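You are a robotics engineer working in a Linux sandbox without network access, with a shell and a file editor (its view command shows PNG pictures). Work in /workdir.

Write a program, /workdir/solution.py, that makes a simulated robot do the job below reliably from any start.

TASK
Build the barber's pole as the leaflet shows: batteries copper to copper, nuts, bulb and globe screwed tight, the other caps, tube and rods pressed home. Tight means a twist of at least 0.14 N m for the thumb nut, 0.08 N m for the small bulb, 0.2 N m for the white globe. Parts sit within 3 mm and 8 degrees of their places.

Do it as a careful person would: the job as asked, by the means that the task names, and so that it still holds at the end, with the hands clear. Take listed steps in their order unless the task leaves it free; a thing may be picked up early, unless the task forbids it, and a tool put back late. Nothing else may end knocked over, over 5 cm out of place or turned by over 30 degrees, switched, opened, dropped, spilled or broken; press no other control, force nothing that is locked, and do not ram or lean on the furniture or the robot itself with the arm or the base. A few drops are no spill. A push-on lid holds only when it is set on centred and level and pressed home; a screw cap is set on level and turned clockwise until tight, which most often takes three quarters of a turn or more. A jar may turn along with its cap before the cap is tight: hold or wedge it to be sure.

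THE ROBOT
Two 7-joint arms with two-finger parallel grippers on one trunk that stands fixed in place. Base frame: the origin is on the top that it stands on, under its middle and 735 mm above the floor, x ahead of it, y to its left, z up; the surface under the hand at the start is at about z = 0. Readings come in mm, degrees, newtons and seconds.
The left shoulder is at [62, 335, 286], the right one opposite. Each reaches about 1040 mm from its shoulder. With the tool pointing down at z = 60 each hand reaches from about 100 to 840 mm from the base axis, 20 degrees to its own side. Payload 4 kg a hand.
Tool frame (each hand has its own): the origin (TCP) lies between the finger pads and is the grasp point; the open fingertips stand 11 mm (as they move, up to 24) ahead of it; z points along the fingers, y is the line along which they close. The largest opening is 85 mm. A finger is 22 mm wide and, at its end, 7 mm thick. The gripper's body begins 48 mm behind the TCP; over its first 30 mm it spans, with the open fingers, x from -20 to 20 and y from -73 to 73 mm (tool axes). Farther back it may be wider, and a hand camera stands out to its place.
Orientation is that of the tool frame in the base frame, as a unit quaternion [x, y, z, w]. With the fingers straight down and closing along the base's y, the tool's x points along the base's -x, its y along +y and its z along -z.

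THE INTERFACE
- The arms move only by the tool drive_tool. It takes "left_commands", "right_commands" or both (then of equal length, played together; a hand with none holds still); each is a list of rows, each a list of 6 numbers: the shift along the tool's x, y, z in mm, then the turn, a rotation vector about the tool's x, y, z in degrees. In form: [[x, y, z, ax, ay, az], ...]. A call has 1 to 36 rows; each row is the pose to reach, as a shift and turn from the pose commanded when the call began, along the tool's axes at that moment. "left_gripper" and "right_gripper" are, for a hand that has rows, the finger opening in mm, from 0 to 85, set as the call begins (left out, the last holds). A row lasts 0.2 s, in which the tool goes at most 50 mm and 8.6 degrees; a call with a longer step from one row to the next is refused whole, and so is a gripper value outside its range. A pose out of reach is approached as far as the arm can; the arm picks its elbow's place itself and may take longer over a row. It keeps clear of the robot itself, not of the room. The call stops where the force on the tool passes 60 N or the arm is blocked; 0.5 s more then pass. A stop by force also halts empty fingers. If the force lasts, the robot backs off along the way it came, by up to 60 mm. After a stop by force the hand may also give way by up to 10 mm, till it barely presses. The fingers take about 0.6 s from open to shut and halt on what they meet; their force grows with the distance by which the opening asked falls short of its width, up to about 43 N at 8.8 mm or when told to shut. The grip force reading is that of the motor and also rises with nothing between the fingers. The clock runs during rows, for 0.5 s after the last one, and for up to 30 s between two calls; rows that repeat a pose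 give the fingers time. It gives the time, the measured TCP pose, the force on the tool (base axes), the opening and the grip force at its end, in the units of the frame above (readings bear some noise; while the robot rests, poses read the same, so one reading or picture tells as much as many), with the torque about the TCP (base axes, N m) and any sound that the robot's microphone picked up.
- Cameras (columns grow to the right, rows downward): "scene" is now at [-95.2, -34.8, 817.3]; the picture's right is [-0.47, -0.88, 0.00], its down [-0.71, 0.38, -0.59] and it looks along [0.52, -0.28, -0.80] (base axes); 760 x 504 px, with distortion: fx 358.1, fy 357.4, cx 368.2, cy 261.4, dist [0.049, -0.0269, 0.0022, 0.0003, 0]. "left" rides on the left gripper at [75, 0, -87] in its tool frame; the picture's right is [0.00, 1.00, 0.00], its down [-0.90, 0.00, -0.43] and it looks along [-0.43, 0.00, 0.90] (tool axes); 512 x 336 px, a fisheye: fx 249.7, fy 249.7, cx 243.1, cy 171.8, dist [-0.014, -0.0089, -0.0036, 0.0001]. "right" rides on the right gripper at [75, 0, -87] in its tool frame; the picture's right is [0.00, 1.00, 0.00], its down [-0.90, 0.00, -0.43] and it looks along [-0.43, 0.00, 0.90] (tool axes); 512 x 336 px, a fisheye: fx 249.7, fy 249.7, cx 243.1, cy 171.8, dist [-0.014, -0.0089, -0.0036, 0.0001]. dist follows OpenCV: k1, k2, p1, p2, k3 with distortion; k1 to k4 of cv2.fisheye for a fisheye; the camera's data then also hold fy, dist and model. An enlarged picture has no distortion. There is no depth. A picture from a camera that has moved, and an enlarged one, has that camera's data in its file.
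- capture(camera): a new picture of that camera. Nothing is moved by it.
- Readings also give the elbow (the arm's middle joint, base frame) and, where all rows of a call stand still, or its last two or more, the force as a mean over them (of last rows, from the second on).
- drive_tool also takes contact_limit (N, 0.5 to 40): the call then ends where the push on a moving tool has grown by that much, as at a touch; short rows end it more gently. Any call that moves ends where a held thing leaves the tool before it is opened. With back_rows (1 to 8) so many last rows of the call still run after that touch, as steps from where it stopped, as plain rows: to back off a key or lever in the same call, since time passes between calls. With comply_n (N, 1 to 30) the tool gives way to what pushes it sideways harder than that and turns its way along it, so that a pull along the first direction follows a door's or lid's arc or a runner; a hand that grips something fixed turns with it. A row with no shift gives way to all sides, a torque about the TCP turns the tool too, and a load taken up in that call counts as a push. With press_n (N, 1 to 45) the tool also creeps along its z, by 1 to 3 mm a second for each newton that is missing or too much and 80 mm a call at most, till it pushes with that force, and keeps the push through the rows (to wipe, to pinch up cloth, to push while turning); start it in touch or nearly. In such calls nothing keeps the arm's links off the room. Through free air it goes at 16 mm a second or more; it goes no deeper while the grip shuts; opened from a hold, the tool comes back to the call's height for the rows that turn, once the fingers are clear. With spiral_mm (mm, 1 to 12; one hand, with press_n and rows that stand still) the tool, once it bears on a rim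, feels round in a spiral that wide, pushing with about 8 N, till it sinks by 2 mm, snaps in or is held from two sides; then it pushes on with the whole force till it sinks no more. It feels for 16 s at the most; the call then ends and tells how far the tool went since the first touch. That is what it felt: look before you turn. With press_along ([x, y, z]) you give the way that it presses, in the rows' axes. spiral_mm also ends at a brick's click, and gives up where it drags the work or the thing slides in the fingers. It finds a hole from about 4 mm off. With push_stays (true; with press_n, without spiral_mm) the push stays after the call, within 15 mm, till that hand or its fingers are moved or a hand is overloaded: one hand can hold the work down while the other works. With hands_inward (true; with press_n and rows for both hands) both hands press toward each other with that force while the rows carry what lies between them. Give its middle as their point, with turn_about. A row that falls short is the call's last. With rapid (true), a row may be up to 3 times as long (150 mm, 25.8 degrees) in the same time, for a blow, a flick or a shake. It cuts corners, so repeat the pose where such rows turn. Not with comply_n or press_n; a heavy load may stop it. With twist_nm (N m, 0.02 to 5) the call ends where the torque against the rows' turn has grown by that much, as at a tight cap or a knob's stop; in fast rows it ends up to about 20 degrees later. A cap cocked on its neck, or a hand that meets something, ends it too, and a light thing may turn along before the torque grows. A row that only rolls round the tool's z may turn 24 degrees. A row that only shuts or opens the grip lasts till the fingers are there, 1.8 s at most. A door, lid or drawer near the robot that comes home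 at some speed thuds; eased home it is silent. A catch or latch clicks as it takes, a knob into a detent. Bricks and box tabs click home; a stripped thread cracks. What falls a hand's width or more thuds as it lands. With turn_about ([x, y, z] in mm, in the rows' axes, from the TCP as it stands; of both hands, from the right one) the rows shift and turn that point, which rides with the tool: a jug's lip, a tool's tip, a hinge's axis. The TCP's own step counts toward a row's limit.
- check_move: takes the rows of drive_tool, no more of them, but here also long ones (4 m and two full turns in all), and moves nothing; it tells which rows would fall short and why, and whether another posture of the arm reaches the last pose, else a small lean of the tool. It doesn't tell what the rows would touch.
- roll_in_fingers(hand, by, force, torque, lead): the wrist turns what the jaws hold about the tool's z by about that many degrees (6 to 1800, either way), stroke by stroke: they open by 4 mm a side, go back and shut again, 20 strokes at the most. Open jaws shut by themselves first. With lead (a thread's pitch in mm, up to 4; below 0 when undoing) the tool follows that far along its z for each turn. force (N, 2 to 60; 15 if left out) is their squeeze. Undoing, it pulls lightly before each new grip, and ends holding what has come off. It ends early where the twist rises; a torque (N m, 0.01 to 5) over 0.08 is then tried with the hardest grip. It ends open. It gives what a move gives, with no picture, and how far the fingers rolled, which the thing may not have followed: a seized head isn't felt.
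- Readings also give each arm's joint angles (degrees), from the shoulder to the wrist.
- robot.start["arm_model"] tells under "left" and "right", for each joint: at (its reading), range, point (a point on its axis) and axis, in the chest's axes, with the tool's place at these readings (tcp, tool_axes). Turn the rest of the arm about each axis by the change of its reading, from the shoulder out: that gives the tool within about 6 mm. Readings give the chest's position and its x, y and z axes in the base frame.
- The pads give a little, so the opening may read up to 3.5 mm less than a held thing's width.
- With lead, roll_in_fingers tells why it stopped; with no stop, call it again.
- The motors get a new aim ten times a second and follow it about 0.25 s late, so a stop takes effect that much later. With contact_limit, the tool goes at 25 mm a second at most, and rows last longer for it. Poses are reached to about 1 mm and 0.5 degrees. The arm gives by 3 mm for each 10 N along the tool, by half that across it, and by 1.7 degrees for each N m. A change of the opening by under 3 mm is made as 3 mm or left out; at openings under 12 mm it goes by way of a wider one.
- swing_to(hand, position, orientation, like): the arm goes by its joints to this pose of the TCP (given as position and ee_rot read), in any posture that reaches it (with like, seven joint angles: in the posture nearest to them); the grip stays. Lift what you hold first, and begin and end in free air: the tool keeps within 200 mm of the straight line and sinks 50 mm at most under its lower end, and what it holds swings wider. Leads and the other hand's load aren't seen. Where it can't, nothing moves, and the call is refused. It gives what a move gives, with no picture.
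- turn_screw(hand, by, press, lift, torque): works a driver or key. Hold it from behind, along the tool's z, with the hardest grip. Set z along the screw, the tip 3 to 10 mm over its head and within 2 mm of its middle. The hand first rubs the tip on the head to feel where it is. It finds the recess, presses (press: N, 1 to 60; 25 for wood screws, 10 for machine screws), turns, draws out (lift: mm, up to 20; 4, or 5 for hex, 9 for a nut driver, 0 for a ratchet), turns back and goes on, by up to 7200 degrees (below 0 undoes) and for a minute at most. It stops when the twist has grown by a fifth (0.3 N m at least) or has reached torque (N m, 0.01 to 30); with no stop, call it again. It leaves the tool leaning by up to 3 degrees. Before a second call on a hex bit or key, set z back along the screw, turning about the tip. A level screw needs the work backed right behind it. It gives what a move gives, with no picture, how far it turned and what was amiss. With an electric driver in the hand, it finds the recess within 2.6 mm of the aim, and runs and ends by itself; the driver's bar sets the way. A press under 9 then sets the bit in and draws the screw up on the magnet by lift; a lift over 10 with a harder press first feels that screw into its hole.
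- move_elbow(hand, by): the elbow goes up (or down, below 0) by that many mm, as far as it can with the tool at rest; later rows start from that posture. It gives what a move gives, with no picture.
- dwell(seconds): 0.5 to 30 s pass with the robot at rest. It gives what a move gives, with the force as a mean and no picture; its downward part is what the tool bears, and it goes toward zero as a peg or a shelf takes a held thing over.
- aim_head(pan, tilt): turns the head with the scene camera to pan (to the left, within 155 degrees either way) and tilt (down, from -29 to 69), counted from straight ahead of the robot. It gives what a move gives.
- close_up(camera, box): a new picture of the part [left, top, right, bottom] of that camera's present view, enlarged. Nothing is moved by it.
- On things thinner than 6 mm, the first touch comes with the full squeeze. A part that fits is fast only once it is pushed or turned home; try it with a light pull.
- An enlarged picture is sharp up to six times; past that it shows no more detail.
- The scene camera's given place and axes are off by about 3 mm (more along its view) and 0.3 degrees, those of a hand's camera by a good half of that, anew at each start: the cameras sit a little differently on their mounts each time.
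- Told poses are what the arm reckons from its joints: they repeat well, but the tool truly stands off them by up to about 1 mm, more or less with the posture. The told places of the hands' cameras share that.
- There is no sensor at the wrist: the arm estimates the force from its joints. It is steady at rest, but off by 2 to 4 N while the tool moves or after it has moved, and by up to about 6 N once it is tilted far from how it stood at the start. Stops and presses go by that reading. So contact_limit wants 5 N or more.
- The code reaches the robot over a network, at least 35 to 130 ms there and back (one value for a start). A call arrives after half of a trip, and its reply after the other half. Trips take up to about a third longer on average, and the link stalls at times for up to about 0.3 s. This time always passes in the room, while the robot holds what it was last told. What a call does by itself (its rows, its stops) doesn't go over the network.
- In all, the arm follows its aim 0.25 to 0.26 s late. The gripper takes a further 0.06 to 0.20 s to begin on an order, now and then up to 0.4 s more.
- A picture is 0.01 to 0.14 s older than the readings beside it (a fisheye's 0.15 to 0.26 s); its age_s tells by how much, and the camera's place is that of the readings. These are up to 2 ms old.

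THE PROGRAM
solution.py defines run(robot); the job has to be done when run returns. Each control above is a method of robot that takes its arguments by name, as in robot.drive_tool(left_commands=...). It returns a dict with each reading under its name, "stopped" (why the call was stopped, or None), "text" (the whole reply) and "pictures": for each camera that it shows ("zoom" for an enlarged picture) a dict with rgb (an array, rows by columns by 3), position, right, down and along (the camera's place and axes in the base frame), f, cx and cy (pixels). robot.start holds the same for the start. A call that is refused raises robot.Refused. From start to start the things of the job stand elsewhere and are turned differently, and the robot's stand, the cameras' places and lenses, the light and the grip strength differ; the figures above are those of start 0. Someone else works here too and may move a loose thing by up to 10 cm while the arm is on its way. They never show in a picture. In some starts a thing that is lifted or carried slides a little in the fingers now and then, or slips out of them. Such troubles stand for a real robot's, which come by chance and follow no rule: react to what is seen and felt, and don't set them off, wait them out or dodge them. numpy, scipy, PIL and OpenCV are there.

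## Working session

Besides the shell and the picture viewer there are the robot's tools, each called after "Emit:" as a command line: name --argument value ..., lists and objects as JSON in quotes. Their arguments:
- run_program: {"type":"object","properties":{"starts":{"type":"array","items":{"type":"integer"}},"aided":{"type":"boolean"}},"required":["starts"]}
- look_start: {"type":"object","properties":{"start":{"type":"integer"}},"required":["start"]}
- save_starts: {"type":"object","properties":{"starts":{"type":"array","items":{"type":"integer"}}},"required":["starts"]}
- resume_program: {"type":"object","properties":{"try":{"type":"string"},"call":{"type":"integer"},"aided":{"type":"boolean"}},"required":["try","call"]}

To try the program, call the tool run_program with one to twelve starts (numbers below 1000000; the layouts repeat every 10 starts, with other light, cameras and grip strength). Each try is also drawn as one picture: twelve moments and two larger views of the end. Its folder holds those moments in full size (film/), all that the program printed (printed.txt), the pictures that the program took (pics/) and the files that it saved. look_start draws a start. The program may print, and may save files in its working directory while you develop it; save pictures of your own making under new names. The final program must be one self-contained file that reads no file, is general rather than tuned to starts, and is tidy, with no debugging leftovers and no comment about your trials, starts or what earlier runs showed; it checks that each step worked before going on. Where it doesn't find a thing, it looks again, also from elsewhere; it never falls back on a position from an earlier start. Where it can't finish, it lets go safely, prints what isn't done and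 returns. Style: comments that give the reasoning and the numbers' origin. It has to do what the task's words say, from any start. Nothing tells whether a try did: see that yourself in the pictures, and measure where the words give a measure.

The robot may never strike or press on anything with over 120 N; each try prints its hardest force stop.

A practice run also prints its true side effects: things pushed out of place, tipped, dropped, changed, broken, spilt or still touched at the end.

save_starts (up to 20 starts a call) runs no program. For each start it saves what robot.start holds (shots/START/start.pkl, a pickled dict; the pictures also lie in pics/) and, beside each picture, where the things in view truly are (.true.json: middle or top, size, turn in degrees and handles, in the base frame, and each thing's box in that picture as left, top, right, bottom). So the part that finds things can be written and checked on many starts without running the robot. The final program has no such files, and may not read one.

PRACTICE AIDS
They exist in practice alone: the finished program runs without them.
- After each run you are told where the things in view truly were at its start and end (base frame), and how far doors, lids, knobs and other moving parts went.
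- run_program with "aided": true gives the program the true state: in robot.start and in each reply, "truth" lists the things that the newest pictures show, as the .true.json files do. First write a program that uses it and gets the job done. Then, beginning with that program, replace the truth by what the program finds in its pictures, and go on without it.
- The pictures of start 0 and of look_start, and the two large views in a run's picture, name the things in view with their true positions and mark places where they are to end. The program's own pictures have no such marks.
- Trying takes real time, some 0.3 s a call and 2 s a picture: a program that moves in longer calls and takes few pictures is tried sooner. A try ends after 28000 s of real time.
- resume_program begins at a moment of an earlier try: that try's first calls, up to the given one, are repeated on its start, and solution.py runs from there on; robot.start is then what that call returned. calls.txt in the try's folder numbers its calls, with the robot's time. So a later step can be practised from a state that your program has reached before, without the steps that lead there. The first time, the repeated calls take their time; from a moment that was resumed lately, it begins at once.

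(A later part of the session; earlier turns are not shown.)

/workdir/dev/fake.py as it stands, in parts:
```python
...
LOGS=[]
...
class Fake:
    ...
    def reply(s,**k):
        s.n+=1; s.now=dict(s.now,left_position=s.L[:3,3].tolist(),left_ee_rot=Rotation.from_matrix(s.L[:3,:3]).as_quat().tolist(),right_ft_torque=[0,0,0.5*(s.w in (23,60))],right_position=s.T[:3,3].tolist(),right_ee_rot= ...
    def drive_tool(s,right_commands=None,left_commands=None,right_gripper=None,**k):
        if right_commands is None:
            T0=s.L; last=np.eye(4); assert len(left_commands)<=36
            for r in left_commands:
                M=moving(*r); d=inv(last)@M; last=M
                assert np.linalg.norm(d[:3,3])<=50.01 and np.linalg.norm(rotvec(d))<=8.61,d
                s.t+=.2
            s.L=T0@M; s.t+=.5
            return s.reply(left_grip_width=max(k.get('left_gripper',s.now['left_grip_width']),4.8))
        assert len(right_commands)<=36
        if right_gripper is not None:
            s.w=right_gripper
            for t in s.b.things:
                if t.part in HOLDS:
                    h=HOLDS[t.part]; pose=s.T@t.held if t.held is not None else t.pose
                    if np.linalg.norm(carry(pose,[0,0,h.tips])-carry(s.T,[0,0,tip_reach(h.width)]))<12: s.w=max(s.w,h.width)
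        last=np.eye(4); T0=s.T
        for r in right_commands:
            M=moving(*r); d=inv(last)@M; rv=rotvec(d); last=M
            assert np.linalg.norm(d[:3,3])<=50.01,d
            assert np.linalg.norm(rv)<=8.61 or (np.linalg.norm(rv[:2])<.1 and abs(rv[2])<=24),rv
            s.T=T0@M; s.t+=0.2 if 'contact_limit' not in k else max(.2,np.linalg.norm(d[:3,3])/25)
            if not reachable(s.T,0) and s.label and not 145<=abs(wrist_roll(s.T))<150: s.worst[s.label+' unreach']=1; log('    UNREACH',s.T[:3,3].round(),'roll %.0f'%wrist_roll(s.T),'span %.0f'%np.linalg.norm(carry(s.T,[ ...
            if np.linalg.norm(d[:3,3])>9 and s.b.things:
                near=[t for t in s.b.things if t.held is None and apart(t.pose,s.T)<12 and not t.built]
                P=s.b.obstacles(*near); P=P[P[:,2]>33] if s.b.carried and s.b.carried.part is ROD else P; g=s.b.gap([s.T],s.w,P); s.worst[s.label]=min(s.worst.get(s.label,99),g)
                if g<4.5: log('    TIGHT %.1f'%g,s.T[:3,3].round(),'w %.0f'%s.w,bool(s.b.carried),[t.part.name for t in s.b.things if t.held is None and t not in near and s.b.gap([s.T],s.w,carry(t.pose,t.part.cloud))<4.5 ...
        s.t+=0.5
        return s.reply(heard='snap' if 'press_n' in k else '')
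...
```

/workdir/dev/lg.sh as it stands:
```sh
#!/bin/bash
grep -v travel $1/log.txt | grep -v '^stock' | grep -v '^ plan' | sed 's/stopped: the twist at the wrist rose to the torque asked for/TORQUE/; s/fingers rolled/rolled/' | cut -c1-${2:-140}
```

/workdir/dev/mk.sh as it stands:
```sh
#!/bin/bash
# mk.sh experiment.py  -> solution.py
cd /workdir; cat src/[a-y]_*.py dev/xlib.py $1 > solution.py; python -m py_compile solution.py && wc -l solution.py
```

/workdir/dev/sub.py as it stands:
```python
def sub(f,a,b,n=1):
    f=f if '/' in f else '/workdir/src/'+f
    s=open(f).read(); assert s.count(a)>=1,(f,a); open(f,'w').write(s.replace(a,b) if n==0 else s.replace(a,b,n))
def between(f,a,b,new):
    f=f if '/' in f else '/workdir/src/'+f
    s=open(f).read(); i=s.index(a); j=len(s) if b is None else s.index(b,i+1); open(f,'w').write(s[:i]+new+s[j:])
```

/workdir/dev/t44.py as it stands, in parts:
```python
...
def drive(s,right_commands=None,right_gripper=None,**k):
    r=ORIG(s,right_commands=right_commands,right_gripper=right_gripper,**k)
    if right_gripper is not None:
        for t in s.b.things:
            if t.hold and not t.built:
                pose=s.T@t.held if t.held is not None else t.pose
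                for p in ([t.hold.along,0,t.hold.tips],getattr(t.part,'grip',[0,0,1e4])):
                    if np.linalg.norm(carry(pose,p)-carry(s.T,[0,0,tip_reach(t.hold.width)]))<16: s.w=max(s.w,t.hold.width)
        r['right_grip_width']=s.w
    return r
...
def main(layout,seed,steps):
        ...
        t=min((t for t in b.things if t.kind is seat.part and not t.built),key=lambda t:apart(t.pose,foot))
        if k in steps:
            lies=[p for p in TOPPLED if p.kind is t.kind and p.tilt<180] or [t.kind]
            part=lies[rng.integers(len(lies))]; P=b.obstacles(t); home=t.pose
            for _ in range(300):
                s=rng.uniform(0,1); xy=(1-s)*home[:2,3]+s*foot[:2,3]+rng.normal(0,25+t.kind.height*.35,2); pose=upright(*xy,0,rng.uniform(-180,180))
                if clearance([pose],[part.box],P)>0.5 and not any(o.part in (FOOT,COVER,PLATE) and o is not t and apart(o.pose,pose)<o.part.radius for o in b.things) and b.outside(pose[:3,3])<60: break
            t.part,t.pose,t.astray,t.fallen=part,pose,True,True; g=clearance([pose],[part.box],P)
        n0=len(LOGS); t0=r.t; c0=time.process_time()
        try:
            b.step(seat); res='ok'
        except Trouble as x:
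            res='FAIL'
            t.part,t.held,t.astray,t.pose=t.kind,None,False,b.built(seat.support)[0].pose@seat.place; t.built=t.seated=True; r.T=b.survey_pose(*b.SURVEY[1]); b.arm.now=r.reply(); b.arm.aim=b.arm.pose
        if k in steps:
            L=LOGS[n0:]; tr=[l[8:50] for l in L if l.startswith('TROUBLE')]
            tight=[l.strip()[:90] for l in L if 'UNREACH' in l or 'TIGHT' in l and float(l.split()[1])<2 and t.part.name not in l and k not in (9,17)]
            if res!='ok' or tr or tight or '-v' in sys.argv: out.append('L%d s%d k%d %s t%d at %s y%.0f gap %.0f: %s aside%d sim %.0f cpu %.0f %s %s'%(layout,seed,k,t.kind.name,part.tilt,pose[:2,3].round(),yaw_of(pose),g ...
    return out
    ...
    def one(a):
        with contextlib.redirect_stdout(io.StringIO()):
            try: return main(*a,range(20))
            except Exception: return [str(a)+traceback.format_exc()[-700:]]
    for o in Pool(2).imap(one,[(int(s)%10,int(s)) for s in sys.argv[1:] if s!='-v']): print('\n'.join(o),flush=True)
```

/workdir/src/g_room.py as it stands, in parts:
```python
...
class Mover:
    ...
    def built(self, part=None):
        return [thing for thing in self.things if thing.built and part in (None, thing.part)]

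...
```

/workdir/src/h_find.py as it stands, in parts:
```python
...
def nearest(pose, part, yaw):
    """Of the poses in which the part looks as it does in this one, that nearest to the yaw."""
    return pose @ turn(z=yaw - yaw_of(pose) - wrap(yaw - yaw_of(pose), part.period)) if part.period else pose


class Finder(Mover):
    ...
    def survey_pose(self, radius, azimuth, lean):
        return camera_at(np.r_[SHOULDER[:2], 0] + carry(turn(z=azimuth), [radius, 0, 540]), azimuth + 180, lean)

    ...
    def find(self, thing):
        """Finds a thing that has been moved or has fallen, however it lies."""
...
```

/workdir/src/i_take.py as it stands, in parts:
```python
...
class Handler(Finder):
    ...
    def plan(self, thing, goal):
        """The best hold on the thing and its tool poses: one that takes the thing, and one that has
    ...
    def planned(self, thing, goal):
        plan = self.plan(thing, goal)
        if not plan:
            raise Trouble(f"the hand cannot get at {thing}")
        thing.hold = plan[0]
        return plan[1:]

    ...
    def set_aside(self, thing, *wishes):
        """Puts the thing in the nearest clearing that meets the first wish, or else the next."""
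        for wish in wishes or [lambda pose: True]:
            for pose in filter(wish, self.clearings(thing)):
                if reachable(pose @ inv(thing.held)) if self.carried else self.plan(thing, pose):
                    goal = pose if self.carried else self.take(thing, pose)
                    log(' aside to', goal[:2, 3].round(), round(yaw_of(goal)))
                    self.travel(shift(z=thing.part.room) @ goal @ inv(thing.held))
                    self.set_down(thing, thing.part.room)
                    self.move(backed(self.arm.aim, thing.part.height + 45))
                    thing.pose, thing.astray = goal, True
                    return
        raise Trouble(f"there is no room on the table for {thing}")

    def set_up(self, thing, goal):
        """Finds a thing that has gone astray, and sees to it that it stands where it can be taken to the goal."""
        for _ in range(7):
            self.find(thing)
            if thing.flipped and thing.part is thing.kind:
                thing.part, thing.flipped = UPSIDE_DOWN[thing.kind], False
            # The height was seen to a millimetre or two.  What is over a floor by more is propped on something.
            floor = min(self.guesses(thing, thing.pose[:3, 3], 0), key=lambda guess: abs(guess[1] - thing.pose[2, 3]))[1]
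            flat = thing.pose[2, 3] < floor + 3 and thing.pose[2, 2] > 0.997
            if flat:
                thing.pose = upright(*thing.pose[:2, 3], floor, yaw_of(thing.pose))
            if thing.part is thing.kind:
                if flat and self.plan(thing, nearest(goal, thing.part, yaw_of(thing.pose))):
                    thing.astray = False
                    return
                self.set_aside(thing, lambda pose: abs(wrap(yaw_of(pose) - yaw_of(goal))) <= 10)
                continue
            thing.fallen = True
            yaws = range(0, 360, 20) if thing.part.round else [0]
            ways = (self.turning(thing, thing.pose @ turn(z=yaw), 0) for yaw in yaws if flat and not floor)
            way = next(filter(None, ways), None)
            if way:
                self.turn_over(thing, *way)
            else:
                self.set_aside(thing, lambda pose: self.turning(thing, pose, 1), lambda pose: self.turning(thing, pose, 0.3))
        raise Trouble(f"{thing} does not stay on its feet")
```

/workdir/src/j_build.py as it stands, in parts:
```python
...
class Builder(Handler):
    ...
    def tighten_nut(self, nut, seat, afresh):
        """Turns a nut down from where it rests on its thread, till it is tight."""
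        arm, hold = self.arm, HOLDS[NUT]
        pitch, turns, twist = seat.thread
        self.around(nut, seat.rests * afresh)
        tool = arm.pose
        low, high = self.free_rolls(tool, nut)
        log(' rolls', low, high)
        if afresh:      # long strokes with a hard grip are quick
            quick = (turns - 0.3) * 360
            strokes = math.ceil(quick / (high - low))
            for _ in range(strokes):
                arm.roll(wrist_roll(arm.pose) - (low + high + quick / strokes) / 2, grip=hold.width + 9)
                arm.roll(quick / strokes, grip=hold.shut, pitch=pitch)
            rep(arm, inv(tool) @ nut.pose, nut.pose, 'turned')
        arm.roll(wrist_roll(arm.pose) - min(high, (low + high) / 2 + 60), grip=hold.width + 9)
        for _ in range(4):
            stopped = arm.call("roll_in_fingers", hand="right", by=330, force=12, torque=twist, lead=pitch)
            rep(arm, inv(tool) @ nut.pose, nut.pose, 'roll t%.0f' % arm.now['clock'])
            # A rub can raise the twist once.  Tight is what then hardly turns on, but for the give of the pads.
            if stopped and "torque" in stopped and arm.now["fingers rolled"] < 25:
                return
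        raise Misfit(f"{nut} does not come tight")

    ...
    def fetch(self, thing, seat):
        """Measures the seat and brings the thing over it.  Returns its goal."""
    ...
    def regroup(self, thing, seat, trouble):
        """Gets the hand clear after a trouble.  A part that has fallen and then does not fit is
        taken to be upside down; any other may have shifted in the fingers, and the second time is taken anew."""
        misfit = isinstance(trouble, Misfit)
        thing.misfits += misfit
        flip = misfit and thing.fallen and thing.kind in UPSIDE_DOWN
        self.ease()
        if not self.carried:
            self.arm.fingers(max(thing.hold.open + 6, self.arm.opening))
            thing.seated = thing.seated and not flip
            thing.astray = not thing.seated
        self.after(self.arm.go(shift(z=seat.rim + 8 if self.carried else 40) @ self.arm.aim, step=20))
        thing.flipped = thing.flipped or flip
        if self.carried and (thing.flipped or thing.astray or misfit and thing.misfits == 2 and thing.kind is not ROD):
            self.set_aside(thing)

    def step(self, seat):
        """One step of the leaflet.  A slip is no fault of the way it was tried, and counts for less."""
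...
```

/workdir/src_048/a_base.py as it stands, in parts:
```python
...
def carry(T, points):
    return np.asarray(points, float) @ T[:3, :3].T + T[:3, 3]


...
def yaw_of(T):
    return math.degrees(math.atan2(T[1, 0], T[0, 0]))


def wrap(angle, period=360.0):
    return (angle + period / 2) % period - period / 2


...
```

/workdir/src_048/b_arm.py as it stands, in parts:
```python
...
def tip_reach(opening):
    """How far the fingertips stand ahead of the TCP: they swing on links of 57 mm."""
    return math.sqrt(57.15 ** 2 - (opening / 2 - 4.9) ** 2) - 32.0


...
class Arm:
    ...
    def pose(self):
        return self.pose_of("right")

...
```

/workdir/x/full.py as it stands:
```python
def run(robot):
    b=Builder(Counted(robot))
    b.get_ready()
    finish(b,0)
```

```bash
cd /workdir/dev; cat > /tmp/ed5.py <<'EOF'
from sub import *
f='../src/i_take.py'
sub(f,'''        for wish in wishes or [lambda pose: True]:
''','''        if not self.carried:
            self.planned(thing, thing.pose)     # no use looking for a clearing, if it cannot be taken
        for wish in wishes or [lambda pose: True]:
''')
sub(f,'''                if flat and self.plan(thing, nearest(goal, thing.part, yaw_of(thing.pose))):
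                    thing.astray = False
                    return
                self.set_aside(thing, lambda pose: abs(wrap(yaw_of(pose) - yaw_of(goal))) <= 10)
''','''                if flat and handy(thing.pose):
                    thing.astray = False
                    return
                self.set_aside(thing, lambda pose: abs(wrap(yaw_of(pose) - yaw_of(goal), thing.part.period or 20)) <= 30 and handy(pose))
''')
sub(f,'''        for _ in range(7):
            self.find(thing)
''','''        def handy(pose):
            here, thing.pose = thing.pose, pose
            plan, thing.pose = self.plan(thing, nearest(goal, thing.part, yaw_of(pose))), here
            return plan

        for _ in range(7):
            self.find(thing)
''')
EOF
PYTHONPATH=. python /tmp/ed5.py
python - <<'EOF'
s=open('t44.py').read()
s=s.replace("""        n0=len(LOGS); t0=r.t""","""        else:
            t.pose=b.built(seat.support)[0].pose@seat.place; t.built=t.seated=True; continue
        n0=len(LOGS); t0=r.t""")
s=s.replace("            b.step(seat); res='ok'","            r.T=b.survey_pose(*b.SURVEY[1]); b.arm.now=r.reply(); b.arm.aim=b.arm.pose; b.fetch(t,seat); res='ok'")
s=s.replace("""res='FAIL'
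            t.part""","""res='FAIL '+str(x)
        if 1:
            t.part""")
s=s.replace("try: return main(*a,range(20))","try: return main(*a,json.loads(sys.argv[1]))").replace("for s in sys.argv[1:] if","for s in sys.argv[2:] if")
s=s.replace("if np.linalg.norm(carry(pose,p)-carry(s.T,[0,0,tip_reach(t.hold.width)]))<16","if np.linalg.norm(carry(pose,p)-carry(s.T,[0,0,tip_reach(t.hold.width)]))<22")
open('t44.py','w').write(s)
s=open('fake.py').read()
s=s.replace("if np.linalg.norm(d[:3,3])>9 and s.b.things:","if np.linalg.norm(d[:3,3])>9 and s.b.things and not os.environ.get('FAST'):")
open('fake.py','w').write(s)
EOF
time FAST=1 timeout 200 python t44.py [10,19] 0 1 2 3 4 5 6 7 8 9 -v
```

```text
L0 s0 k10 guard rod t90 at [ 222. -214.] y-179 gap 40: ok aside1 sim 73 cpu 18 [] []
L0 s0 k19 sign t90 at [281.  53.] y53 gap 4: FAIL the fingers did not get hold of the sign aside0 sim 10 cpu 1 [] []
L1 s1 k10 guard rod t90 at [ 354. -167.] y14 gap 4: ok aside1 sim 75 cpu 16 [] []
L1 s1 k19 sign t90 at [281.  -9.] y-17 gap 21: ok aside2 sim 86 cpu 9 [] []
L2 s2 k10 guard rod t90 at [ 178. -204.] y-147 gap 4: ok aside1 sim 84 cpu 17 [] []
L2 s2 k19 sign t90 at [353. -98.] y-160 gap 6: FAIL the fingers did not get hold of the sign aside0 sim 13 cpu 3 [] []
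L3 s3 k10 guard rod t90 at [ 154. -167.] y-122 gap 40: ok aside1 sim 87 cpu 19 [] []
L3 s3 k19 sign t90 at [484. -99.] y6 gap 3: FAIL the fingers did not get hold of the sign aside0 sim 9 cpu 1 [] []
L4 s4 k10 guard rod t90 at [ 139. -104.] y165 gap 39: ok aside1 sim 87 cpu 16 [] []
L4 s4 k19 sign t90 at [273. -45.] y-102 gap 24: ok aside1 sim 65 cpu 3 [] []
L5 s5 k10 guard rod t90 at [ 307. -224.] y-77 gap 40: ok aside1 sim 86 cpu 19 [] []
L5 s5 k19 sign t90 at [186.  42.] y-96 gap 18: FAIL the fingers did not get hold of the sign aside0 sim 15 cpu 2 [] []
L6 s6 k10 guard rod t90 at [ 255. -150.] y132 gap 10: ok aside1 sim 78 cpu 15 [] []
L6 s6 k19 sign t90 at [291.  48.] y47 gap 40: ok aside2 sim 84 cpu 6 [] []
L7 s7 k10 guard rod t90 at [ 169. -136.] y-164 gap 40: ok aside1 sim 80 cpu 16 [] []
L7 s7 k19 sign t90 at [188. 136.] y150 gap 40: ok aside1 sim 63 cpu 3 [] []
L8 s8 k10 guard rod t90 at [ 339. -213.] y-48 gap 3: ok aside1 sim 85 cpu 14 [] []
L8 s8 k19 sign t90 at [ 256. -129.] y-161 gap 22: ok aside2 sim 90 cpu 17 [] []
L9 s9 k10 guard rod t90 at [ 370. -163.] y20 gap 3: ok aside1 sim 77 cpu 12 [] []
L9 s9 k19 sign t90 at [ 299. -120.] y-158 gap 40: ok aside2 sim 78 cpu 4 [] []
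real	1m54.385s
user	3m35.709s
sys	0m0.240s
```

```bash
cd /workdir; dev/mk.sh x/full.py; rm -rf src_050; cp -r src src_050
```

```text
2127 solution.py
```

Emit:
run_program --starts '[63,65,69]' --aided true

```text
start 63: the program ran to its end; ended at 1722 s after 845 calls; force stops 0; side effects: none; picture: runs/050_start63/film.png
truly, at the start (base frame, mm): iron pole foot middle [406.0, -203.0, 30.0], turned 133.0 degrees; gear motor middle [640.0, -184.0, 24.0], turned 158.0 degrees; round battery middle [720.0, -504.0, 19.0], turned 153.0 degrees; round battery middle [743.0, -458.0, 19.0], turned 153.0 degrees; red pole cover middle [536.0, -370.0, 23.0], turned 136.0 degrees; striped drum middle [287.0, -300.0, 70.0], turned 159.0 degrees; open sign middle [206.0, 148.0, 25.0], turned 152.0 degrees; thumb nut middle [588.0, -220.0, 7.0], turned 102.0 degrees; thumb nut middle [623.0, -256.0, 7.0], turned 148.0 degrees; ribbed switch cap middle [271.0, 187.0, 8.0], turned 146.0 degrees; drive disc middle [723.0, -252.0, 15.0], turned 142.0 degrees; clear tube middle [171.0, -157.0, 80.0], turned 169.0 degrees; guard rod middle [148.0, 25.0, 92.0], turned 132.0 degrees; guard rod middle [121.0, 55.0, 92.0], turned 132.0 degrees; guard rod middle [94.0, 84.0, 92.0], turned 132.0 degrees; guard rod middle [67.0, 114.0, 92.0], turned 132.0 degrees
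truly, at the end (base frame, mm): iron pole foot middle [406.0, -203.0, 30.0], turned 134.0 degrees; gear motor middle [406.0, -203.0, 36.0], turned 134.0 degrees; round battery middle [376.0, -231.0, 25.0], turned 134.0 degrees; round battery middle [437.0, -175.0, 25.0], turned -46.0 degrees; red pole cover middle [407.0, -202.0, 37.0], turned 134.0 degrees; striped drum middle [407.0, -203.0, 125.0], turned 173.0 degrees; open sign middle [453.0, -159.0, 66.0], turned 134.0 degrees; thumb nut middle [451.0, -249.0, 53.0], turned 90.0 degrees; thumb nut middle [362.0, -157.0, 53.0], turned 135.0 degrees; ribbed switch cap middle [360.0, -247.0, 54.0], turned 98.0 degrees; drive disc middle [406.0, -203.0, 66.0], turned 144.0 degrees; clear tube middle [407.0, -202.0, 126.0], turned 143.0 degrees; guard rod middle [361.0, -201.0, 132.0], turned 145.0 degrees; guard rod middle [406.0, -248.0, 132.0], turned 66.0 degrees; guard rod middle [452.0, -203.0, 132.0], turned 156.0 degrees; guard rod middle [408.0, -156.0, 132.0], turned 116.0 degrees
the drive disc is no longer where it was.
the blue top plate slipped out of the fingers.

start 65: the program ran to its end; ended at 1498 s after 670 calls; force stops 0; side effects: none; picture: runs/050_start65/film.png
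truly, at the start (base frame, mm): iron pole foot middle [480.0, -215.0, 30.0], turned 134.0 degrees; gear motor middle [644.0, -173.0, 24.0], turned 170.0 degrees; round battery middle [759.0, -495.0, 19.0], turned 131.0 degrees; round battery middle [798.0, -461.0, 19.0], turned 131.0 degrees; red pole cover middle [607.0, -406.0, 23.0], turned 126.0 degrees; striped drum middle [305.0, -330.0, 70.0], turned 125.0 degrees; open sign middle [104.0, 40.0, 25.0], turned 158.0 degrees; thumb nut middle [681.0, -255.0, 7.0], turned 144.0 degrees; thumb nut middle [722.0, -214.0, 7.0], turned 123.0 degrees; ribbed switch cap middle [270.0, 125.0, 8.0], turned 160.0 degrees; drive disc middle [730.0, -326.0, 15.0], turned 174.0 degrees; clear tube middle [265.0, -243.0, 80.0], turned 149.0 degrees; guard rod middle [164.0, -161.0, 92.0], turned 131.0 degrees; guard rod middle [138.0, -131.0, 92.0], turned 131.0 degrees; guard rod middle [112.0, -101.0, 92.0], turned 131.0 degrees; guard rod middle [86.0, -70.0, 92.0], turned 131.0 degrees
truly, at the end (base frame, mm): iron pole foot middle [480.0, -215.0, 30.0], turned 133.0 degrees; gear motor middle [480.0, -215.0, 36.0], turned 133.0 degrees; round battery middle [510.0, -187.0, 25.0], turned -47.0 degrees; round battery middle [449.0, -243.0, 25.0], turned 133.0 degrees; red pole cover middle [480.0, -216.0, 37.0], turned 133.0 degrees; striped drum middle [480.0, -216.0, 125.0], turned 139.0 degrees; open sign middle [526.0, -172.0, 66.0], turned 133.0 degrees; thumb nut middle [524.0, -262.0, 53.0], turned 131.0 degrees; thumb nut middle [436.0, -169.0, 53.0], turned 104.0 degrees; ribbed switch cap middle [433.0, -260.0, 54.0], turned 104.0 degrees; drive disc middle [480.0, -215.0, 66.0], turned -173.0 degrees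; clear tube middle [480.0, -216.0, 126.0], turned 152.0 degrees; guard rod middle [434.0, -215.0, 132.0], turned -176.0 degrees; guard rod middle [478.0, -262.0, 132.0], turned 84.0 degrees; guard rod middle [526.0, -217.0, 132.0], turned 14.0 degrees; guard rod middle [481.0, -170.0, 132.0], turned 23.0 degrees
the clear tube does not go into its place.

start 69: the program ran to its end; ended at 1363 s after 611 calls; force stops 0; side effects: none; picture: runs/050_start69/film.png
truly, at the start (base frame, mm): iron pole foot middle [432.0, -245.0, 30.0], turned 131.0 degrees; gear motor middle [659.0, -182.0, 24.0], turned 162.0 degrees; round battery middle [698.0, -581.0, 19.0], turned 142.0 degrees; round battery middle [730.0, -540.0, 19.0], turned 142.0 degrees; red pole cover middle [578.0, -376.0, 23.0], turned 136.0 degrees; striped drum middle [292.0, -188.0, 70.0], turned 111.0 degrees; open sign middle [220.0, 100.0, 25.0], turned 102.0 degrees; thumb nut middle [696.0, -257.0, 7.0], turned 116.0 degrees; thumb nut middle [752.0, -403.0, 7.0], turned 130.0 degrees; ribbed switch cap middle [395.0, 107.0, 8.0], turned 132.0 degrees; drive disc middle [781.0, -482.0, 15.0], turned 151.0 degrees; clear tube middle [248.0, -110.0, 80.0], turned 125.0 degrees; guard rod middle [169.0, -160.0, 92.0], turned 139.0 degrees; guard rod middle [139.0, -134.0, 92.0], turned 139.0 degrees; guard rod middle [108.0, -108.0, 92.0], turned 139.0 degrees; guard rod middle [78.0, -82.0, 92.0], turned 139.0 degrees
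truly, at the end (base frame, mm): iron pole foot middle [432.0, -246.0, 30.0], turned 131.0 degrees; round battery middle [401.0, -273.0, 25.0], turned 131.0 degrees; round battery middle [463.0, -219.0, 25.0], turned -49.0 degrees; red pole cover middle [432.0, -246.0, 37.0], turned 132.0 degrees; striped drum middle [433.0, -246.0, 125.0], turned 92.0 degrees; open sign middle [481.0, -203.0, 66.0], turned 132.0 degrees; thumb nut middle [474.0, -294.0, 53.0], turned 94.0 degrees; thumb nut middle [390.0, -198.0, 53.0], turned 142.0 degrees; ribbed switch cap middle [385.0, -288.0, 54.0], turned 77.0 degrees; clear tube middle [432.0, -246.0, 126.0], turned 97.0 degrees; guard rod middle [387.0, -243.0, 132.0], turned -78.0 degrees; guard rod middle [430.0, -292.0, 132.0], turned 41.0 degrees; guard rod middle [478.0, -249.0, 132.0], turned 131.0 degrees; guard rod middle [435.0, -200.0, 132.0], turned 42.0 degrees; blue crown middle [432.0, -246.0, 215.0], turned 131.0 degrees; lamp holder middle [432.0, -246.0, 227.0], turned 110.0 degrees
```

```bash
cd /workdir; for s in 63 65 69; do echo "--- $s"; grep -h "TROUBLE\|HEARD\|SLID\|SHORT\|NOHOLD\|DONE\|^ above\|^ aside\|^ seen" runs/050_start$s/log.txt | cut -c1-170; echo "touch counts:" $(awk '/^==/{if(n)printf "%s:%d/%d ",k,n,sp; k=$2; n=0; sp=0} /  touch/{n++} /  spiral/{sp++} END{printf "%s:%d\n",k,n}' runs/050_start$s/log.txt); done; dev/lg.sh runs/050_start65 130 | awk '/^== 9 /{p=1} /^== 10 /{p=0} p' | grep -v '^ J\|eased'
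```

```text
--- 63
TROUBLE the drive disc is no longer where it was [ 723. -254.    0.] T(646 -202 z0 y141 t0)
 above #229 []
 seen [(0.74, 0.0, 646, -203, 0), (0.38, 118, 506, -424, 0), (0.33, 118, 500, -428, 0)]
 above #233 [(0.76, 0.0, 646, -203, 0, 0), (0.24, 118, 649, -198, 0, 83), (0.23, 118, 646, -197, 0, 129)]
 aside [(np.float64(0.7), 0.0, 646.8, -203.3, 0.0, 0), (np.float64(0.18), 118, 649.7, -198.9, 0.0, 0), (np.float64(0.23), 118, 646.1, -197.9, 0.0, 0)] T(646 -202 z0 y141 
TROUBLE the blue top plate slipped out of the fingers [340. -51.  52.] 
 above #406 [(0.72, 0.0, 337, -44, 0, 42)]
 aside [(np.float64(0.74), 0.0, 338.0, -44.5, 0.0, 0)] 
SHORT [-4.2 -0.4 -4.4] []
   HEARD pop #674
   HEARD pop #680
   HEARD pop #689
   HEARD pop #713
SHORT [ 74.1  74.5 -26.5] ['right hand out of reach, approached as far as the arm can: row 4 (row 4: joint 6 at its end (1 is at the shoulder); short by 22.0 mm and 0.0 d
   HEARD pop #823
   HEARD pop #842
DONE 1717.7 loose 1
touch counts: 0:1/0 1:1/0 2:1/0 3:1/0 4:1/0 5:1/0 6:1/0 7:1/0 8:1/0 9:3/0 10:1/0 11:1/0 12:1/0 13:1/0 14:1/0 15:1/0 16:1/0 17:1/0 18:11/0 19:6
--- 65
TROUBLE the clear tube does not go into its place [ 481. -217.   60.] T(481 -217 z60 y152 t0)
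SHORT [-1.4 -1.1 -5.2] []
SHORT [-1.9 -0.7 -3.8] []
 SLID 2.6 4.2
DONE 1491.8 loose 0
touch counts: 0:1/0 1:1/0 2:1/0 3:1/0 4:1/0 5:1/0 6:1/0 7:1/0 8:1/0 9:17/0 9:7/0 10:1/0 11:1/0 12:1/0 13:1/0 14:1/0 15:1/0 16:1/0 17:1/0 18:1/0 19:1
--- 69
SHORT [-3.  -0.3 -3. ] []
DONE 1356.5 loose 0
touch counts: 0:1/0 1:1/0 2:1/1 3:1/0 4:1/0 5:1/0 6:1/0 7:1/0 8:1/0 9:1/0 10:1/0 11:1/0 12:1/0 13:1/0 14:1/0 15:1/0 16:1/0 17:1/0 18:1/0 19:1
== 9 the clear tube #264 t686
 sight 0.50 [-0.2  0.5] -0.0
 close look clear tube [(0.56, [264.5, -242.9], 0.0)]
 still there 0.56 [ 0.2  0.1 -0.6]
 in hand #273 [(0.47, [0.1, 0.2, 0.8])] w 58.1
 work 0.60 [0.3 0.6]
 in hand #277 [(0.44, [0.1, 0.2, 0.7]), (0.43, [0.1, 0.2, 0.7])] w 58.1
  touch #279 [-0.1  0.1 14. ] F2 T(480 -215 z60 y153 t0) 
 in hand #280 [(0.4, [0.1, 0.0, 0.7]), (0.42, [0.1, 0.3, 0.7])] w 58.1
  touch #282 [ 0.8  0.3 13.8] F-1 T(481 -216 z60 y153 t0) 
  touch #284 [ 0.7  0.7 13.8] F-2 T(480 -215 z60 y152 t0) 
  touch #286 [-0.8  0.7 14. ] F-1 T(479 -215 z60 y153 t0) 
  touch #288 [-1.1  0.2 13.8] F-2 T(478 -216 z60 y153 t0) 
  touch #290 [-0.6 -1.1 13.7] F-2 T(479 -217 z60 y153 t0) 
  touch #292 [ 1.2 -2.4 14.2] F-1 T(481 -217 z60 y153 t0) 
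  touch #294 [ 2.1  0.8 14. ] F-1 T(482 -215 z60 y153 t0) 
  touch #296 [ 1.9  2.1 14.1] F-3 T(481 -214 z60 y153 t0) 
  touch #298 [ 0.9  1.9 14. ] F-2 T(480 -214 z60 y153 t0) 
  touch #300 [-1.7  2.9 13.9] F-1 T(478 -213 z60 y153 t0) 
  touch #302 [-2.1  1.  13.8] F-1 T(478 -215 z60 y153 t0) 
  touch #304 [-2.2  0.1 13.7] F-2 T(477 -216 z60 y153 t0) 
  touch #306 [-1.  -1.5 13.9] F-1 T(478 -217 z60 y153 t0) 
  touch #308 [-1.3 -3.3 14. ] F-1 T(479 -218 z60 y152 t0) 
  touch #310 [ 0.9 -1.1 13.9] F-1 T(480 -217 z60 y152 t0) 
  touch #312 [ 1.9 -1.8 13.7] F-2 T(481 -217 z60 y152 t0) 
TROUBLE the clear tube does not go into its place [ 481. -217.   60.] T(481 -217 z60 y152 t0)
== 9 the clear tube #312 t764
 sight 0.43 [ 0.3 -0.1] 0.3
 work 0.58 [0.  0.4]
 in hand #319 [(0.43, [0.1, 0.2, 0.6]), (0.43, [0.1, 0.2, 0.6])] w 58.1
  touch #321 [-0.3  0.7 14.1] F1 T(480 -215 z60 y152 t0) 
 in hand #322 [(0.42, [0.1, 0.3, 0.7]), (0.42, [0.1, 0.3, 0.7])] w 58.1
  touch #324 [ 0.6 -0.9 13.1] F-2 T(481 -216 z59 y153 t1) 
  touch #326 [ 1.8  1.4 14. ] F-2 T(481 -214 z60 y152 t0) 
  touch #328 [-0.2  0.7 13.9] F-1 T(479 -215 z60 y153 t0) 
  touch #330 [-2.   0.4 14. ] F-1 T(478 -215 z60 y152 t0) 
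  touch #332 [-0.9 -1.1 14.1] F-0 T(479 -217 z60 y153 t0) 
  touch #334 [ 1.  -0.6  1.2] F-0 T(480 -216 z47 y152 t0) 
  press16 #335 [ 1.  -0.9  0.7] F15 T(480 -217 z46 y152 t1) 
  press24 #338 [ 1.8  0.3 -1. ] F23 T(480 -216 z46 y152 t0) heard: snap
 inspect 0.62 [-0.  -0.  -0.7] T(480 -216 z46 y152 t0) 0
```

```bash
cd /workdir; for s in 63 65 69; do echo "--- $s"; grep -h "idle\|  roll t\|turned #" runs/050_start$s/log.txt | sed 's/stopped: the twist at the wrist rose to the torque asked for/TORQUE/; s/fingers rolled/rolled/' | cut -c1-175; done; grep -h "idle" runs/049_start6?/log.txt | cut -c1-100
```

```text
--- 63
  turned #155 [ 0.2 -0.5 -4.1] F2 T(450 -250 z46 y-150 t0) 
  roll t385 #157 [ 0.6  0.  -5.2] F-1 T(450 -250 z46 y93 t0) rolled: 131.0 | strokes: 3 | TORQUE
  roll t396 #158 [ 0.4 -0.  -5.3] F-0 T(450 -250 z46 y90 t0) rolled: 2.0 | strokes: 2 | TORQUE
  turned #193 [ 0.4 -0.3 -4.9] F2 T(362 -157 z46 y-129 t0) 
  roll t536 #195 [-0.2  0.3 -5. ] F-1 T(362 -157 z46 y137 t0) rolled: 110.0 | strokes: 3 | TORQUE
  roll t547 #196 [-0.2  0.3 -5.1] F-1 T(362 -157 z46 y135 t0) rolled: 1.0 | strokes: 2 | TORQUE
  idle -0.11 felt [0.14 0.1  0.08 0.1  0.07 0.09 0.14 0.19]8 #528 Tz 0.08 F -2 1 17 p 407.1 -203.0 274.0 w 22.9 g 35.2 L -0 2 1 T-0.29 tu(y142 t0 z46)  
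  idle -0.13 felt [0.17 0.17 0.21 0.23 0.29 0.3  0.31]7 #591 Tz 0.18 F -1 1 2 p 406.7 -203.4 262.2 w 57.6 g 36.3 L 2 4 2 T-0.66 tu(y142 t0 z46)  
--- 65
  turned #159 [-0.7 -0.1 -5. ] F-2 T(524 -262 z46 y-109 t0) 
  roll t416 #161 [ 1.  -1.4 -5.7] F-2 T(524 -262 z46 y132 t0) rolled: 122.0 | strokes: 4 | TORQUE
  roll t427 #162 [ 0.8 -1.3 -5.8] F-2 T(524 -262 z46 y131 t0) rolled: 2.0 | strokes: 2 | TORQUE
  turned #197 [-0.  -0.  -6.3] F-2 T(436 -169 z46 y-138 t0) 
  roll t570 #199 [ 0.7 -0.1 -6.2] F-2 T(436 -169 z46 y107 t0) rolled: 131.0 | strokes: 3 | TORQUE
  roll t581 #200 [ 1.  -0.2 -6.2] F-2 T(436 -169 z46 y104 t0) rolled: 2.0 | strokes: 2 | TORQUE
  idle -0.02 felt [0.21 0.11 0.15]3 #540 Tz 0.13 F -3 0 15 p 479.3 -215.9 272.3 w 22.8 g 27.7 L -1 0 -0 T0.22 tu(y152 t0 z46)  
  idle -0.04 felt [0.11 0.2  0.16 0.17 0.25 0.3  0.37]7 #612 Tz 0.33 F 3 -0 -1 p 479.3 -215.8 258.6 w 56.8 g 27.1 L -1 1 3 T0.08 tu(y151 t0 z46)  
--- 69
  turned #159 [-1.  -0.8 -5.2] F-2 T(474 -294 z46 y-156 t0) 
  roll t398 #161 [ 0.5 -0.9 -5.6] F-2 T(474 -293 z46 y97 t0) rolled: 108.0 | strokes: 3 | TORQUE
  roll t409 #162 [ 0.2 -0.9 -5.7] F-2 T(474 -293 z46 y94 t0) rolled: 2.0 | strokes: 2 | TORQUE
  turned #197 [ 0.6  0.2 -5.1] F-0 T(390 -198 z46 y-95 t0) 
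  roll t551 #199 [-0.1  0.2 -5.2] F-1 T(390 -198 z46 y144 t0) rolled: 131.0 | strokes: 3 | TORQUE
  roll t562 #200 [ 0.2  0.1 -5.3] F-3 T(390 -198 z46 y142 t0) rolled: 2.0 | strokes: 2 | TORQUE
  idle -0.11 felt [0.09 0.23 0.36]3 #484 Tz 0.25 F -1 -0 15 p 432.9 -246.2 271.9 w 22.9 g 29.4 L -2 -0 3 T0.27 tu(y97 t0 z46)  
  idle -0.00 felt [0.13 0.21 0.   0.16 0.13 0.24 0.29 0.51]18 #555 Tz 0.51 F 2 -2 -1 p 432.6 -245.6 261.3 w 57.2 g 23.5 L -0 2 2 T0.08 tu(y96 t0 z46)  
  idle -0.02 felt [0.14 0.21 0.1 ]3 #484 Tz 0.08 F -2 -0 14 p 414.1 -183.5 274.9 w 22.7 g 31.6 L 1 -
  idle -0.04 felt [0.16 0.17 0.19 0.22 0.18 0.26 0.29 0.32]8 #549 Tz 0.28 F 1 -1 -1 p 413.5 -183.2 2
  idle 0.13 felt [0.17 0.14 0.05 0.19 0.09 0.09 0.2  0.1 ]8 #515 Tz 0.23 F -0 -0 13 p 369.8 -171.0 2
  idle -0.02 felt [0.25 0.32 0.36]3 #581 Tz 0.34 F -1 -1 1 p 369.9 -172.2 259.8 w 58.8 g 41.0 L -2 0
  idle -0.01 felt [-0.08 -0.12  0.06 -0.    0.01 -0.1   0.08 -0.02]10 #538 Tz -0.03 F -3 -0 15 p 448
  idle -0.01 felt [-0.    0.04  0.1   0.13  0.19]5 #564 Tz 0.18 F -3 -1 16 p 448.5 -192.6 271.9 w 22
  idle -0.08 felt [0.28 0.28 0.33]3 #625 Tz 0.25 F -1 -0 -1 p 448.2 -192.6 261.5 w 57.6 g 39.4 L -1 
```

```bash
cd /workdir; dev/lg.sh runs/050_start63 150 | awk '/^== 18 /{p=1} p' | grep -v '^ J\|eased\|close look\|still there'; dev/lg.sh runs/050_start63 130 | awk '/^== 9 /{p=1} /^== 10 /{p=0} p' | grep 'touch\|work\|sight\|press'; for r in 049_start66 049_start67 049_start68 050_start69; do dev/lg.sh runs/$r 130 | awk '/^== 9 /{p=1} /^== 10 /{p=0} p' | grep 'touch\|work\|sight\|press' | tr '\n' ' '; echo; done
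```

```text
== 18 the brass finial #598 t1287
 sight 0.65 [-0.   0.2] -0.1
 marks 0.89 [0.1 0.3] 0.0
 in hand #607 [(0.71, [0.0, 0.2, -1.0])] w 17.6
 steady [-78. 301. 208. -40.] [-81. 280. 208. -40.]
  L at pinch #614 off [-1.   0.7  0.1] [-0.1 -0.3  0.4] F 0 1 4 T 0.22 0.93 -0.18 w 26.0 j 71 57 -6 133 -35 -101 -91  
  L pinched #615 off [-1.   1.3  0.1] [-0.2 -0.3  0.2] F -0 1 7 T 0.16 0.99 -0.21 w 5.3 j 71 57 -6 133 -35 -101 -91  
 work 0.70 [0.2 0.1]
 in hand #617 [(0.48, [0.0, -0.0, -1.8]), (0.48, [0.0, 0.1, -1.7])] w 17.2
  touch #619 [-0.2 -0.5  9. ] F0  
 in hand #620 [(0.49, [-0.0, 0.2, -1.7]), (0.49, [-0.0, 0.1, -1.7])] w 17.2
  touch #622 [ 1.  -0.2  9.2] F-0  
  touch #624 [1.  1.1 9. ] F1  
  touch #626 [0.3 1.6 8.5] F0  
  touch #628 [-1.1 -0.   9.1] F1  
  touch #630 [-1.7 -0.6  9. ] F-0  
  touch #632 [ 0.7 -1.4  9.1] F1  
  touch #634 [ 2.2 -0.9  9.3] F1  
  touch #636 [2.8 0.8 9.1] F-0  
  touch #638 [0.2 1.7 8.7] F-1  
  touch #640 [1.2 2.6 2.7] F-3  
  press16 #641 [1.5 2.6 2. ] F16  
  press24 #643 [1.3 2.6 1.3] F23  
  press32 #645 [ 0.7  1.6 -4.5] F28  
  L held #648 off [-0.9  1.3  0. ] [-0.1 -0.3  0. ] F -0 0 5 T 0.24 0.99 -0.29 w 4.8 j 71 57 -6 133 -35 -101 -91  
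  L opened #649 off [-0.9  1.3  0.1] [-0.1 -0.3  0. ] F 0 1 5 T 0.25 0.93 -0.26 w 26.0 j 71 57 -6 133 -35 -101 -91  
SHORT [-4.2 -0.4 -4.4] []
 inspect 0.87 [ 0.  -0.2  2.1]  1
  on #657 [-0.1  2.5  1.2] F1  
  again18 #658 [ 1.2  1.4 -2.3] F20  
  again26 #659 [ 1.8  1.7 -3.1] F28  
  on #664 [-2.2 -3.5 -0.1] F0  
  again18 #665 [-1.  -3.1 -1.9] F18  
  again26 #666 [-0.5 -3.1 -2.5] F27  
  on #670 [-1.2  0.1  0.7] F1  
  again18 #671 [ 0.2  1.4 -0.9] F18  
  again26 #672 [ 1.7  2.4 -2.9] F26  
   HEARD pop #674
  on #677 [-0.6 -0.6 -0.2] F5  
  again18 #678 [ 1.5  1.  -1.7] F19  
  again26 #679 [ 1.8  0.7 -2.9] F27  
   HEARD pop #680
  on #683 [ 0.7  2.4 -0.7] F5  
  again18 #684 [ 1.7  3.5 -1.4] F19  
  again26 #685 [ 2.2  3.8 -1.8] F27  
   HEARD pop #689
  on #689 [-1.1  0.5  1.1] F-0  heard: pop
  again18 #690 [ 2.2  2.8 -1.8] F18  heard: snap
  again26 #691 [ 3.1  3.6 -2.9] F27  
  on #696 [-0.9 -3.  -2.1] F1  
  again18 #697 [ 0.4 -3.5 -5. ] F20  
  again26 #698 [ 0.3 -2.2 -3.8] F27  
  on #703 [-1.2 -2.3 -1.7] F1  
  again18 #704 [ 0.4 -2.1 -4. ] F19  
  again26 #705 [-0.  -2.5 -3.9] F28  
  on #709 [-0.   1.2 -0.5] F4  
  again18 #710 [ 0.9  1.5 -2.2] F18  
  again26 #711 [ 1.4  2.  -2.7] F28  
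   HEARD pop #713
  on #716 [-0.8 -2.2 -1.7] F1  
  again18 #717 [ 1.6 -0.1 -3.6] F18  
  again26 #718 [ 2.1 -0.1 -4.4] F27  
  on #722 [-1.6 -2.  -0.9] F5  
  again18 #723 [-0.9 -1.4 -1.6] F19  
  again26 #724 [ 0.2 -0.5 -2.3] F26  
  on #729 [ 0.5 -0.3 -2.3] F4  
  again18 #730 [ 2.   1.  -3.9] F19  
  again26 #731 [ 2.4  1.5 -4.5] F26  
== 19 the sign #734 t1530
 sight 0.27 [0.4 0.1] 0.0
 marks 0.47 [-1.6 -1.5] 0.0
 in hand #744 [(0.68, [0.4, 0.1, 0.7])] w 60.1
 work 0.56 [ 0.4 -0. ]
 in hand #748 [(0.68, [0.5, 0.1, 0.7]), (0.68, [0.5, 0.1, 0.7])] w 60.1
  touch #750 [ 0.3  0.5 10. ] F2 T(451 -159 z55 y134 t0) 
 in hand #751 [(0.68, [0.5, 0.0, 0.7]), (0.68, [0.5, 0.0, 0.7])] w 60.1
  touch #753 [-0.7  0.7 10.2] F1 T(450 -159 z55 y134 t0) 
  touch #755 [-0.8 -0.3 10.1] F2 T(450 -160 z55 y134 t0) 
  touch #757 [-0.7 -0.7 10.1] F2 T(450 -160 z55 y134 t0) 
  touch #759 [ 0.6 -1.8 10.2] F0 T(452 -161 z55 y134 t0) 
  touch #761 [1.6 0.8 1.1] F2 T(453 -159 z46 y134 t0) 
 inspect 0.61 [ 0.6 -0.6 -0.3] T(453 -159 z46 y134 t0) 1
SHORT [ 74.1  74.5 -26.5] ['right hand out of reach, approached as far as the arm can: row 4 (row 4: joint 6 at its end (1 is at the shoulder); short 
  on #767 [ 0.4 -1.2 -2.3] F1 T(453 -159 z46 y134 t0) 
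  again18 #768 [ 0.8 -0.5 -2.6] F19 T(453 -159 z46 y134 t0) 
  again26 #769 [ 1.6 -0.1 -4. ] F26 T(453 -159 z46 y134 t0) 
  on #774 [-1.1  0.6  0.1] F5 T(453 -159 z46 y134 t0) 
  again18 #775 [-1.1 -0.  -0.5] F19 T(453 -159 z46 y134 t0) 
  again26 #776 [-0.3  0.2 -1.6] F27 T(453 -159 z46 y134 t0) 
  on #780 [-0.3 -0.6 -1.8] F6 T(453 -159 z46 y134 t0) 
  again18 #781 [ 1.2  0.2 -3.8] F19 T(453 -159 z46 y134 t0) 
  again26 #782 [ 1.2  0.2 -3.8] F27 T(453 -159 z46 y134 t0) 
  on #787 [-0.2 -1.  -1.4] F0 T(453 -159 z46 y134 t0) 
  again18 #788 [ 1.9  0.4 -3.3] F18 T(453 -159 z46 y134 t0) 
  again26 #789 [ 3.2  0.4 -5.5] F26 T(453 -159 z46 y134 t0) 
  on #793 [ 0.3  1.1 -0.7] F1 T(453 -159 z46 y134 t0) 
  again18 #794 [ 2.1  2.1 -2.6] F19 T(453 -159 z46 y134 t0) 
  again26 #795 [ 2.   1.5 -3.2] F27 T(453 -159 z46 y134 t0) 
  on #799 [ 1.1  2.8 -0.2] F4 T(453 -159 z46 y134 t0) 
  again18 #800 [ 2.5  3.6 -2.2] F19 T(453 -159 z46 y134 t0) 
  again26 #801 [ 3.   4.2 -2.9] F26 T(453 -159 z46 y134 t0) 
  on #806 [ 0.9  1.  -2.9] F1 T(453 -159 z46 y134 t0) 
  again18 #807 [ 1.9  0.7 -5.1] F19 T(453 -159 z46 y134 t0) 
  again26 #808 [ 2.   0.7 -5.2] F27 T(453 -159 z46 y134 t0) 
  on #813 [-1.6  0.3  1.3] F5 T(453 -159 z46 y134 t0) 
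  again18 #814 [-1.1  0.6  0.8] F19 T(453 -159 z46 y134 t0) 
  again26 #815 [ 1.5  0.8 -3.2] F27 T(453 -159 z46 y134 t0) 
  on #819 [-2.  -1.1  0.6] F5 T(453 -159 z46 y134 t0) 
  again18 #820 [-0.9 -0.4 -1.1] F18 T(453 -159 z46 y134 t0) 
  again26 #821 [-0.6 -0.9 -2. ] F28 T(453 -159 z46 y134 t0) 
   HEARD pop #823
  on #826 [ 1.2  0.6 -2.4] F1 T(453 -159 z46 y134 t0) 
  again18 #827 [ 3.3  2.  -4.2] F18 T(453 -159 z46 y134 t0) 
  again26 #828 [ 4.6  2.1 -6.4] F26 T(453 -159 z46 y134 t0) 
  on #832 [ 0.  -0.7 -2.2] F3 T(453 -159 z46 y134 t0) 
  again18 #833 [ 1.4 -0.2 -4. ] F19 T(453 -159 z46 y134 t0) 
  again26 #834 [ 0.8 -0.4 -3. ] F27 T(453 -159 z46 y134 t0) 
  on #838 [-1.  -0.4  0.5] F1 T(453 -159 z46 y134 t0) 
  again18 #839 [ 0.6  1.  -1.2] F18 T(453 -159 z46 y134 t0) 
  again26 #840 [ 2.   1.4 -3.6] F27 T(453 -159 z46 y134 t0) 
   HEARD pop #842
DONE 1717.7 loose 1
 sight 0.50 [-0.4  0.3] -0.1
 work 0.63 [-0.  -0.3]
  touch #290 [-0.  -0.5 13.4] F-0 T(406 -203 z59 y142 t0) 
  touch #293 [ 1.5 -0.6 14. ] F0 T(408 -203 z60 y142 t0) 
  touch #295 [ 0.7 -0.   1.5] F0 T(407 -202 z47 y143 t0) 
  press16 #296 [ 0.9 -0.1  1.1] F15 T(407 -202 z47 y143 t0) 
  press24 #298 [ 0.6  0.8 -0. ] F23 T(406 -203 z46 y143 t0) heard: snap
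 sight 0.55 [-0.2  0.1] -0.1  work 0.62 [ 0.3 -0.1]   touch #275 [ 0.1 -0.2  1.1] F4 T(414 -183 z47 y150 t0)    press16 #276 [ 0.2 -0.1  0.9] F14 T(414 -184 z47 y150 t0)    press24 #277 [0.1 0.4 0.1] F22 T(413 -184 z46 y150 t0) heard: snap 
 sight 0.54 [-0.4 -0.4] -0.1  work 0.68 [1.6 0.2]   touch #271 [-1.   0.7 13. ] F-2 T(369 -171 z60 y123 t0)    touch #274 [ 1.6 -0.4  0.3] F0 T(372 -172 z47 y123 t0)    press16 #275 [ 1.7 -0.2  0. ] F16 T(372 -172 z47 y123 t0)    press24 #276 [ 1.5 -0.1 -1.2] F23 T(372 -171 z46 y123 t0) heard: snap 
 sight 0.60 [-0.2 -0.1] 0.0  work 0.66 [-0.1  0.3]   touch #273 [-0.4 -1.4 13.9] F0 T(448 -194 z60 y90 t0)    touch #276 [ 1.5 -1.6 13.9] F1 T(450 -193 z60 y90 t0)    touch #278 [ 0.9  2.1 14. ] F3 T(449 -191 z60 y90 t1)    touch #280 [0.7 0.4 1.3] F1 T(449 -192 z47 y90 t0)    press16 #281 [1.5 0.6 1. ] F16 T(449 -192 z47 y90 t0)    press24 #282 [ 1.7  0.4 -0.1] F24 T(449 -192 z46 y90 t0) heard: snap 
 sight 0.48 [0.2 0.1] 0.1  work 0.57 [-0.  -0.2]   touch #276 [-0.3  0.1  1.1] F4 T(432 -245 z47 y97 t0)    press16 #277 [2.8 1.7 0.7] F16 T(434 -245 z46 y97 t1)    press24 #279 [ 1.8  0.5 -3.5] F20 T(432 -246 z46 y97 t0) heard: snap 
```

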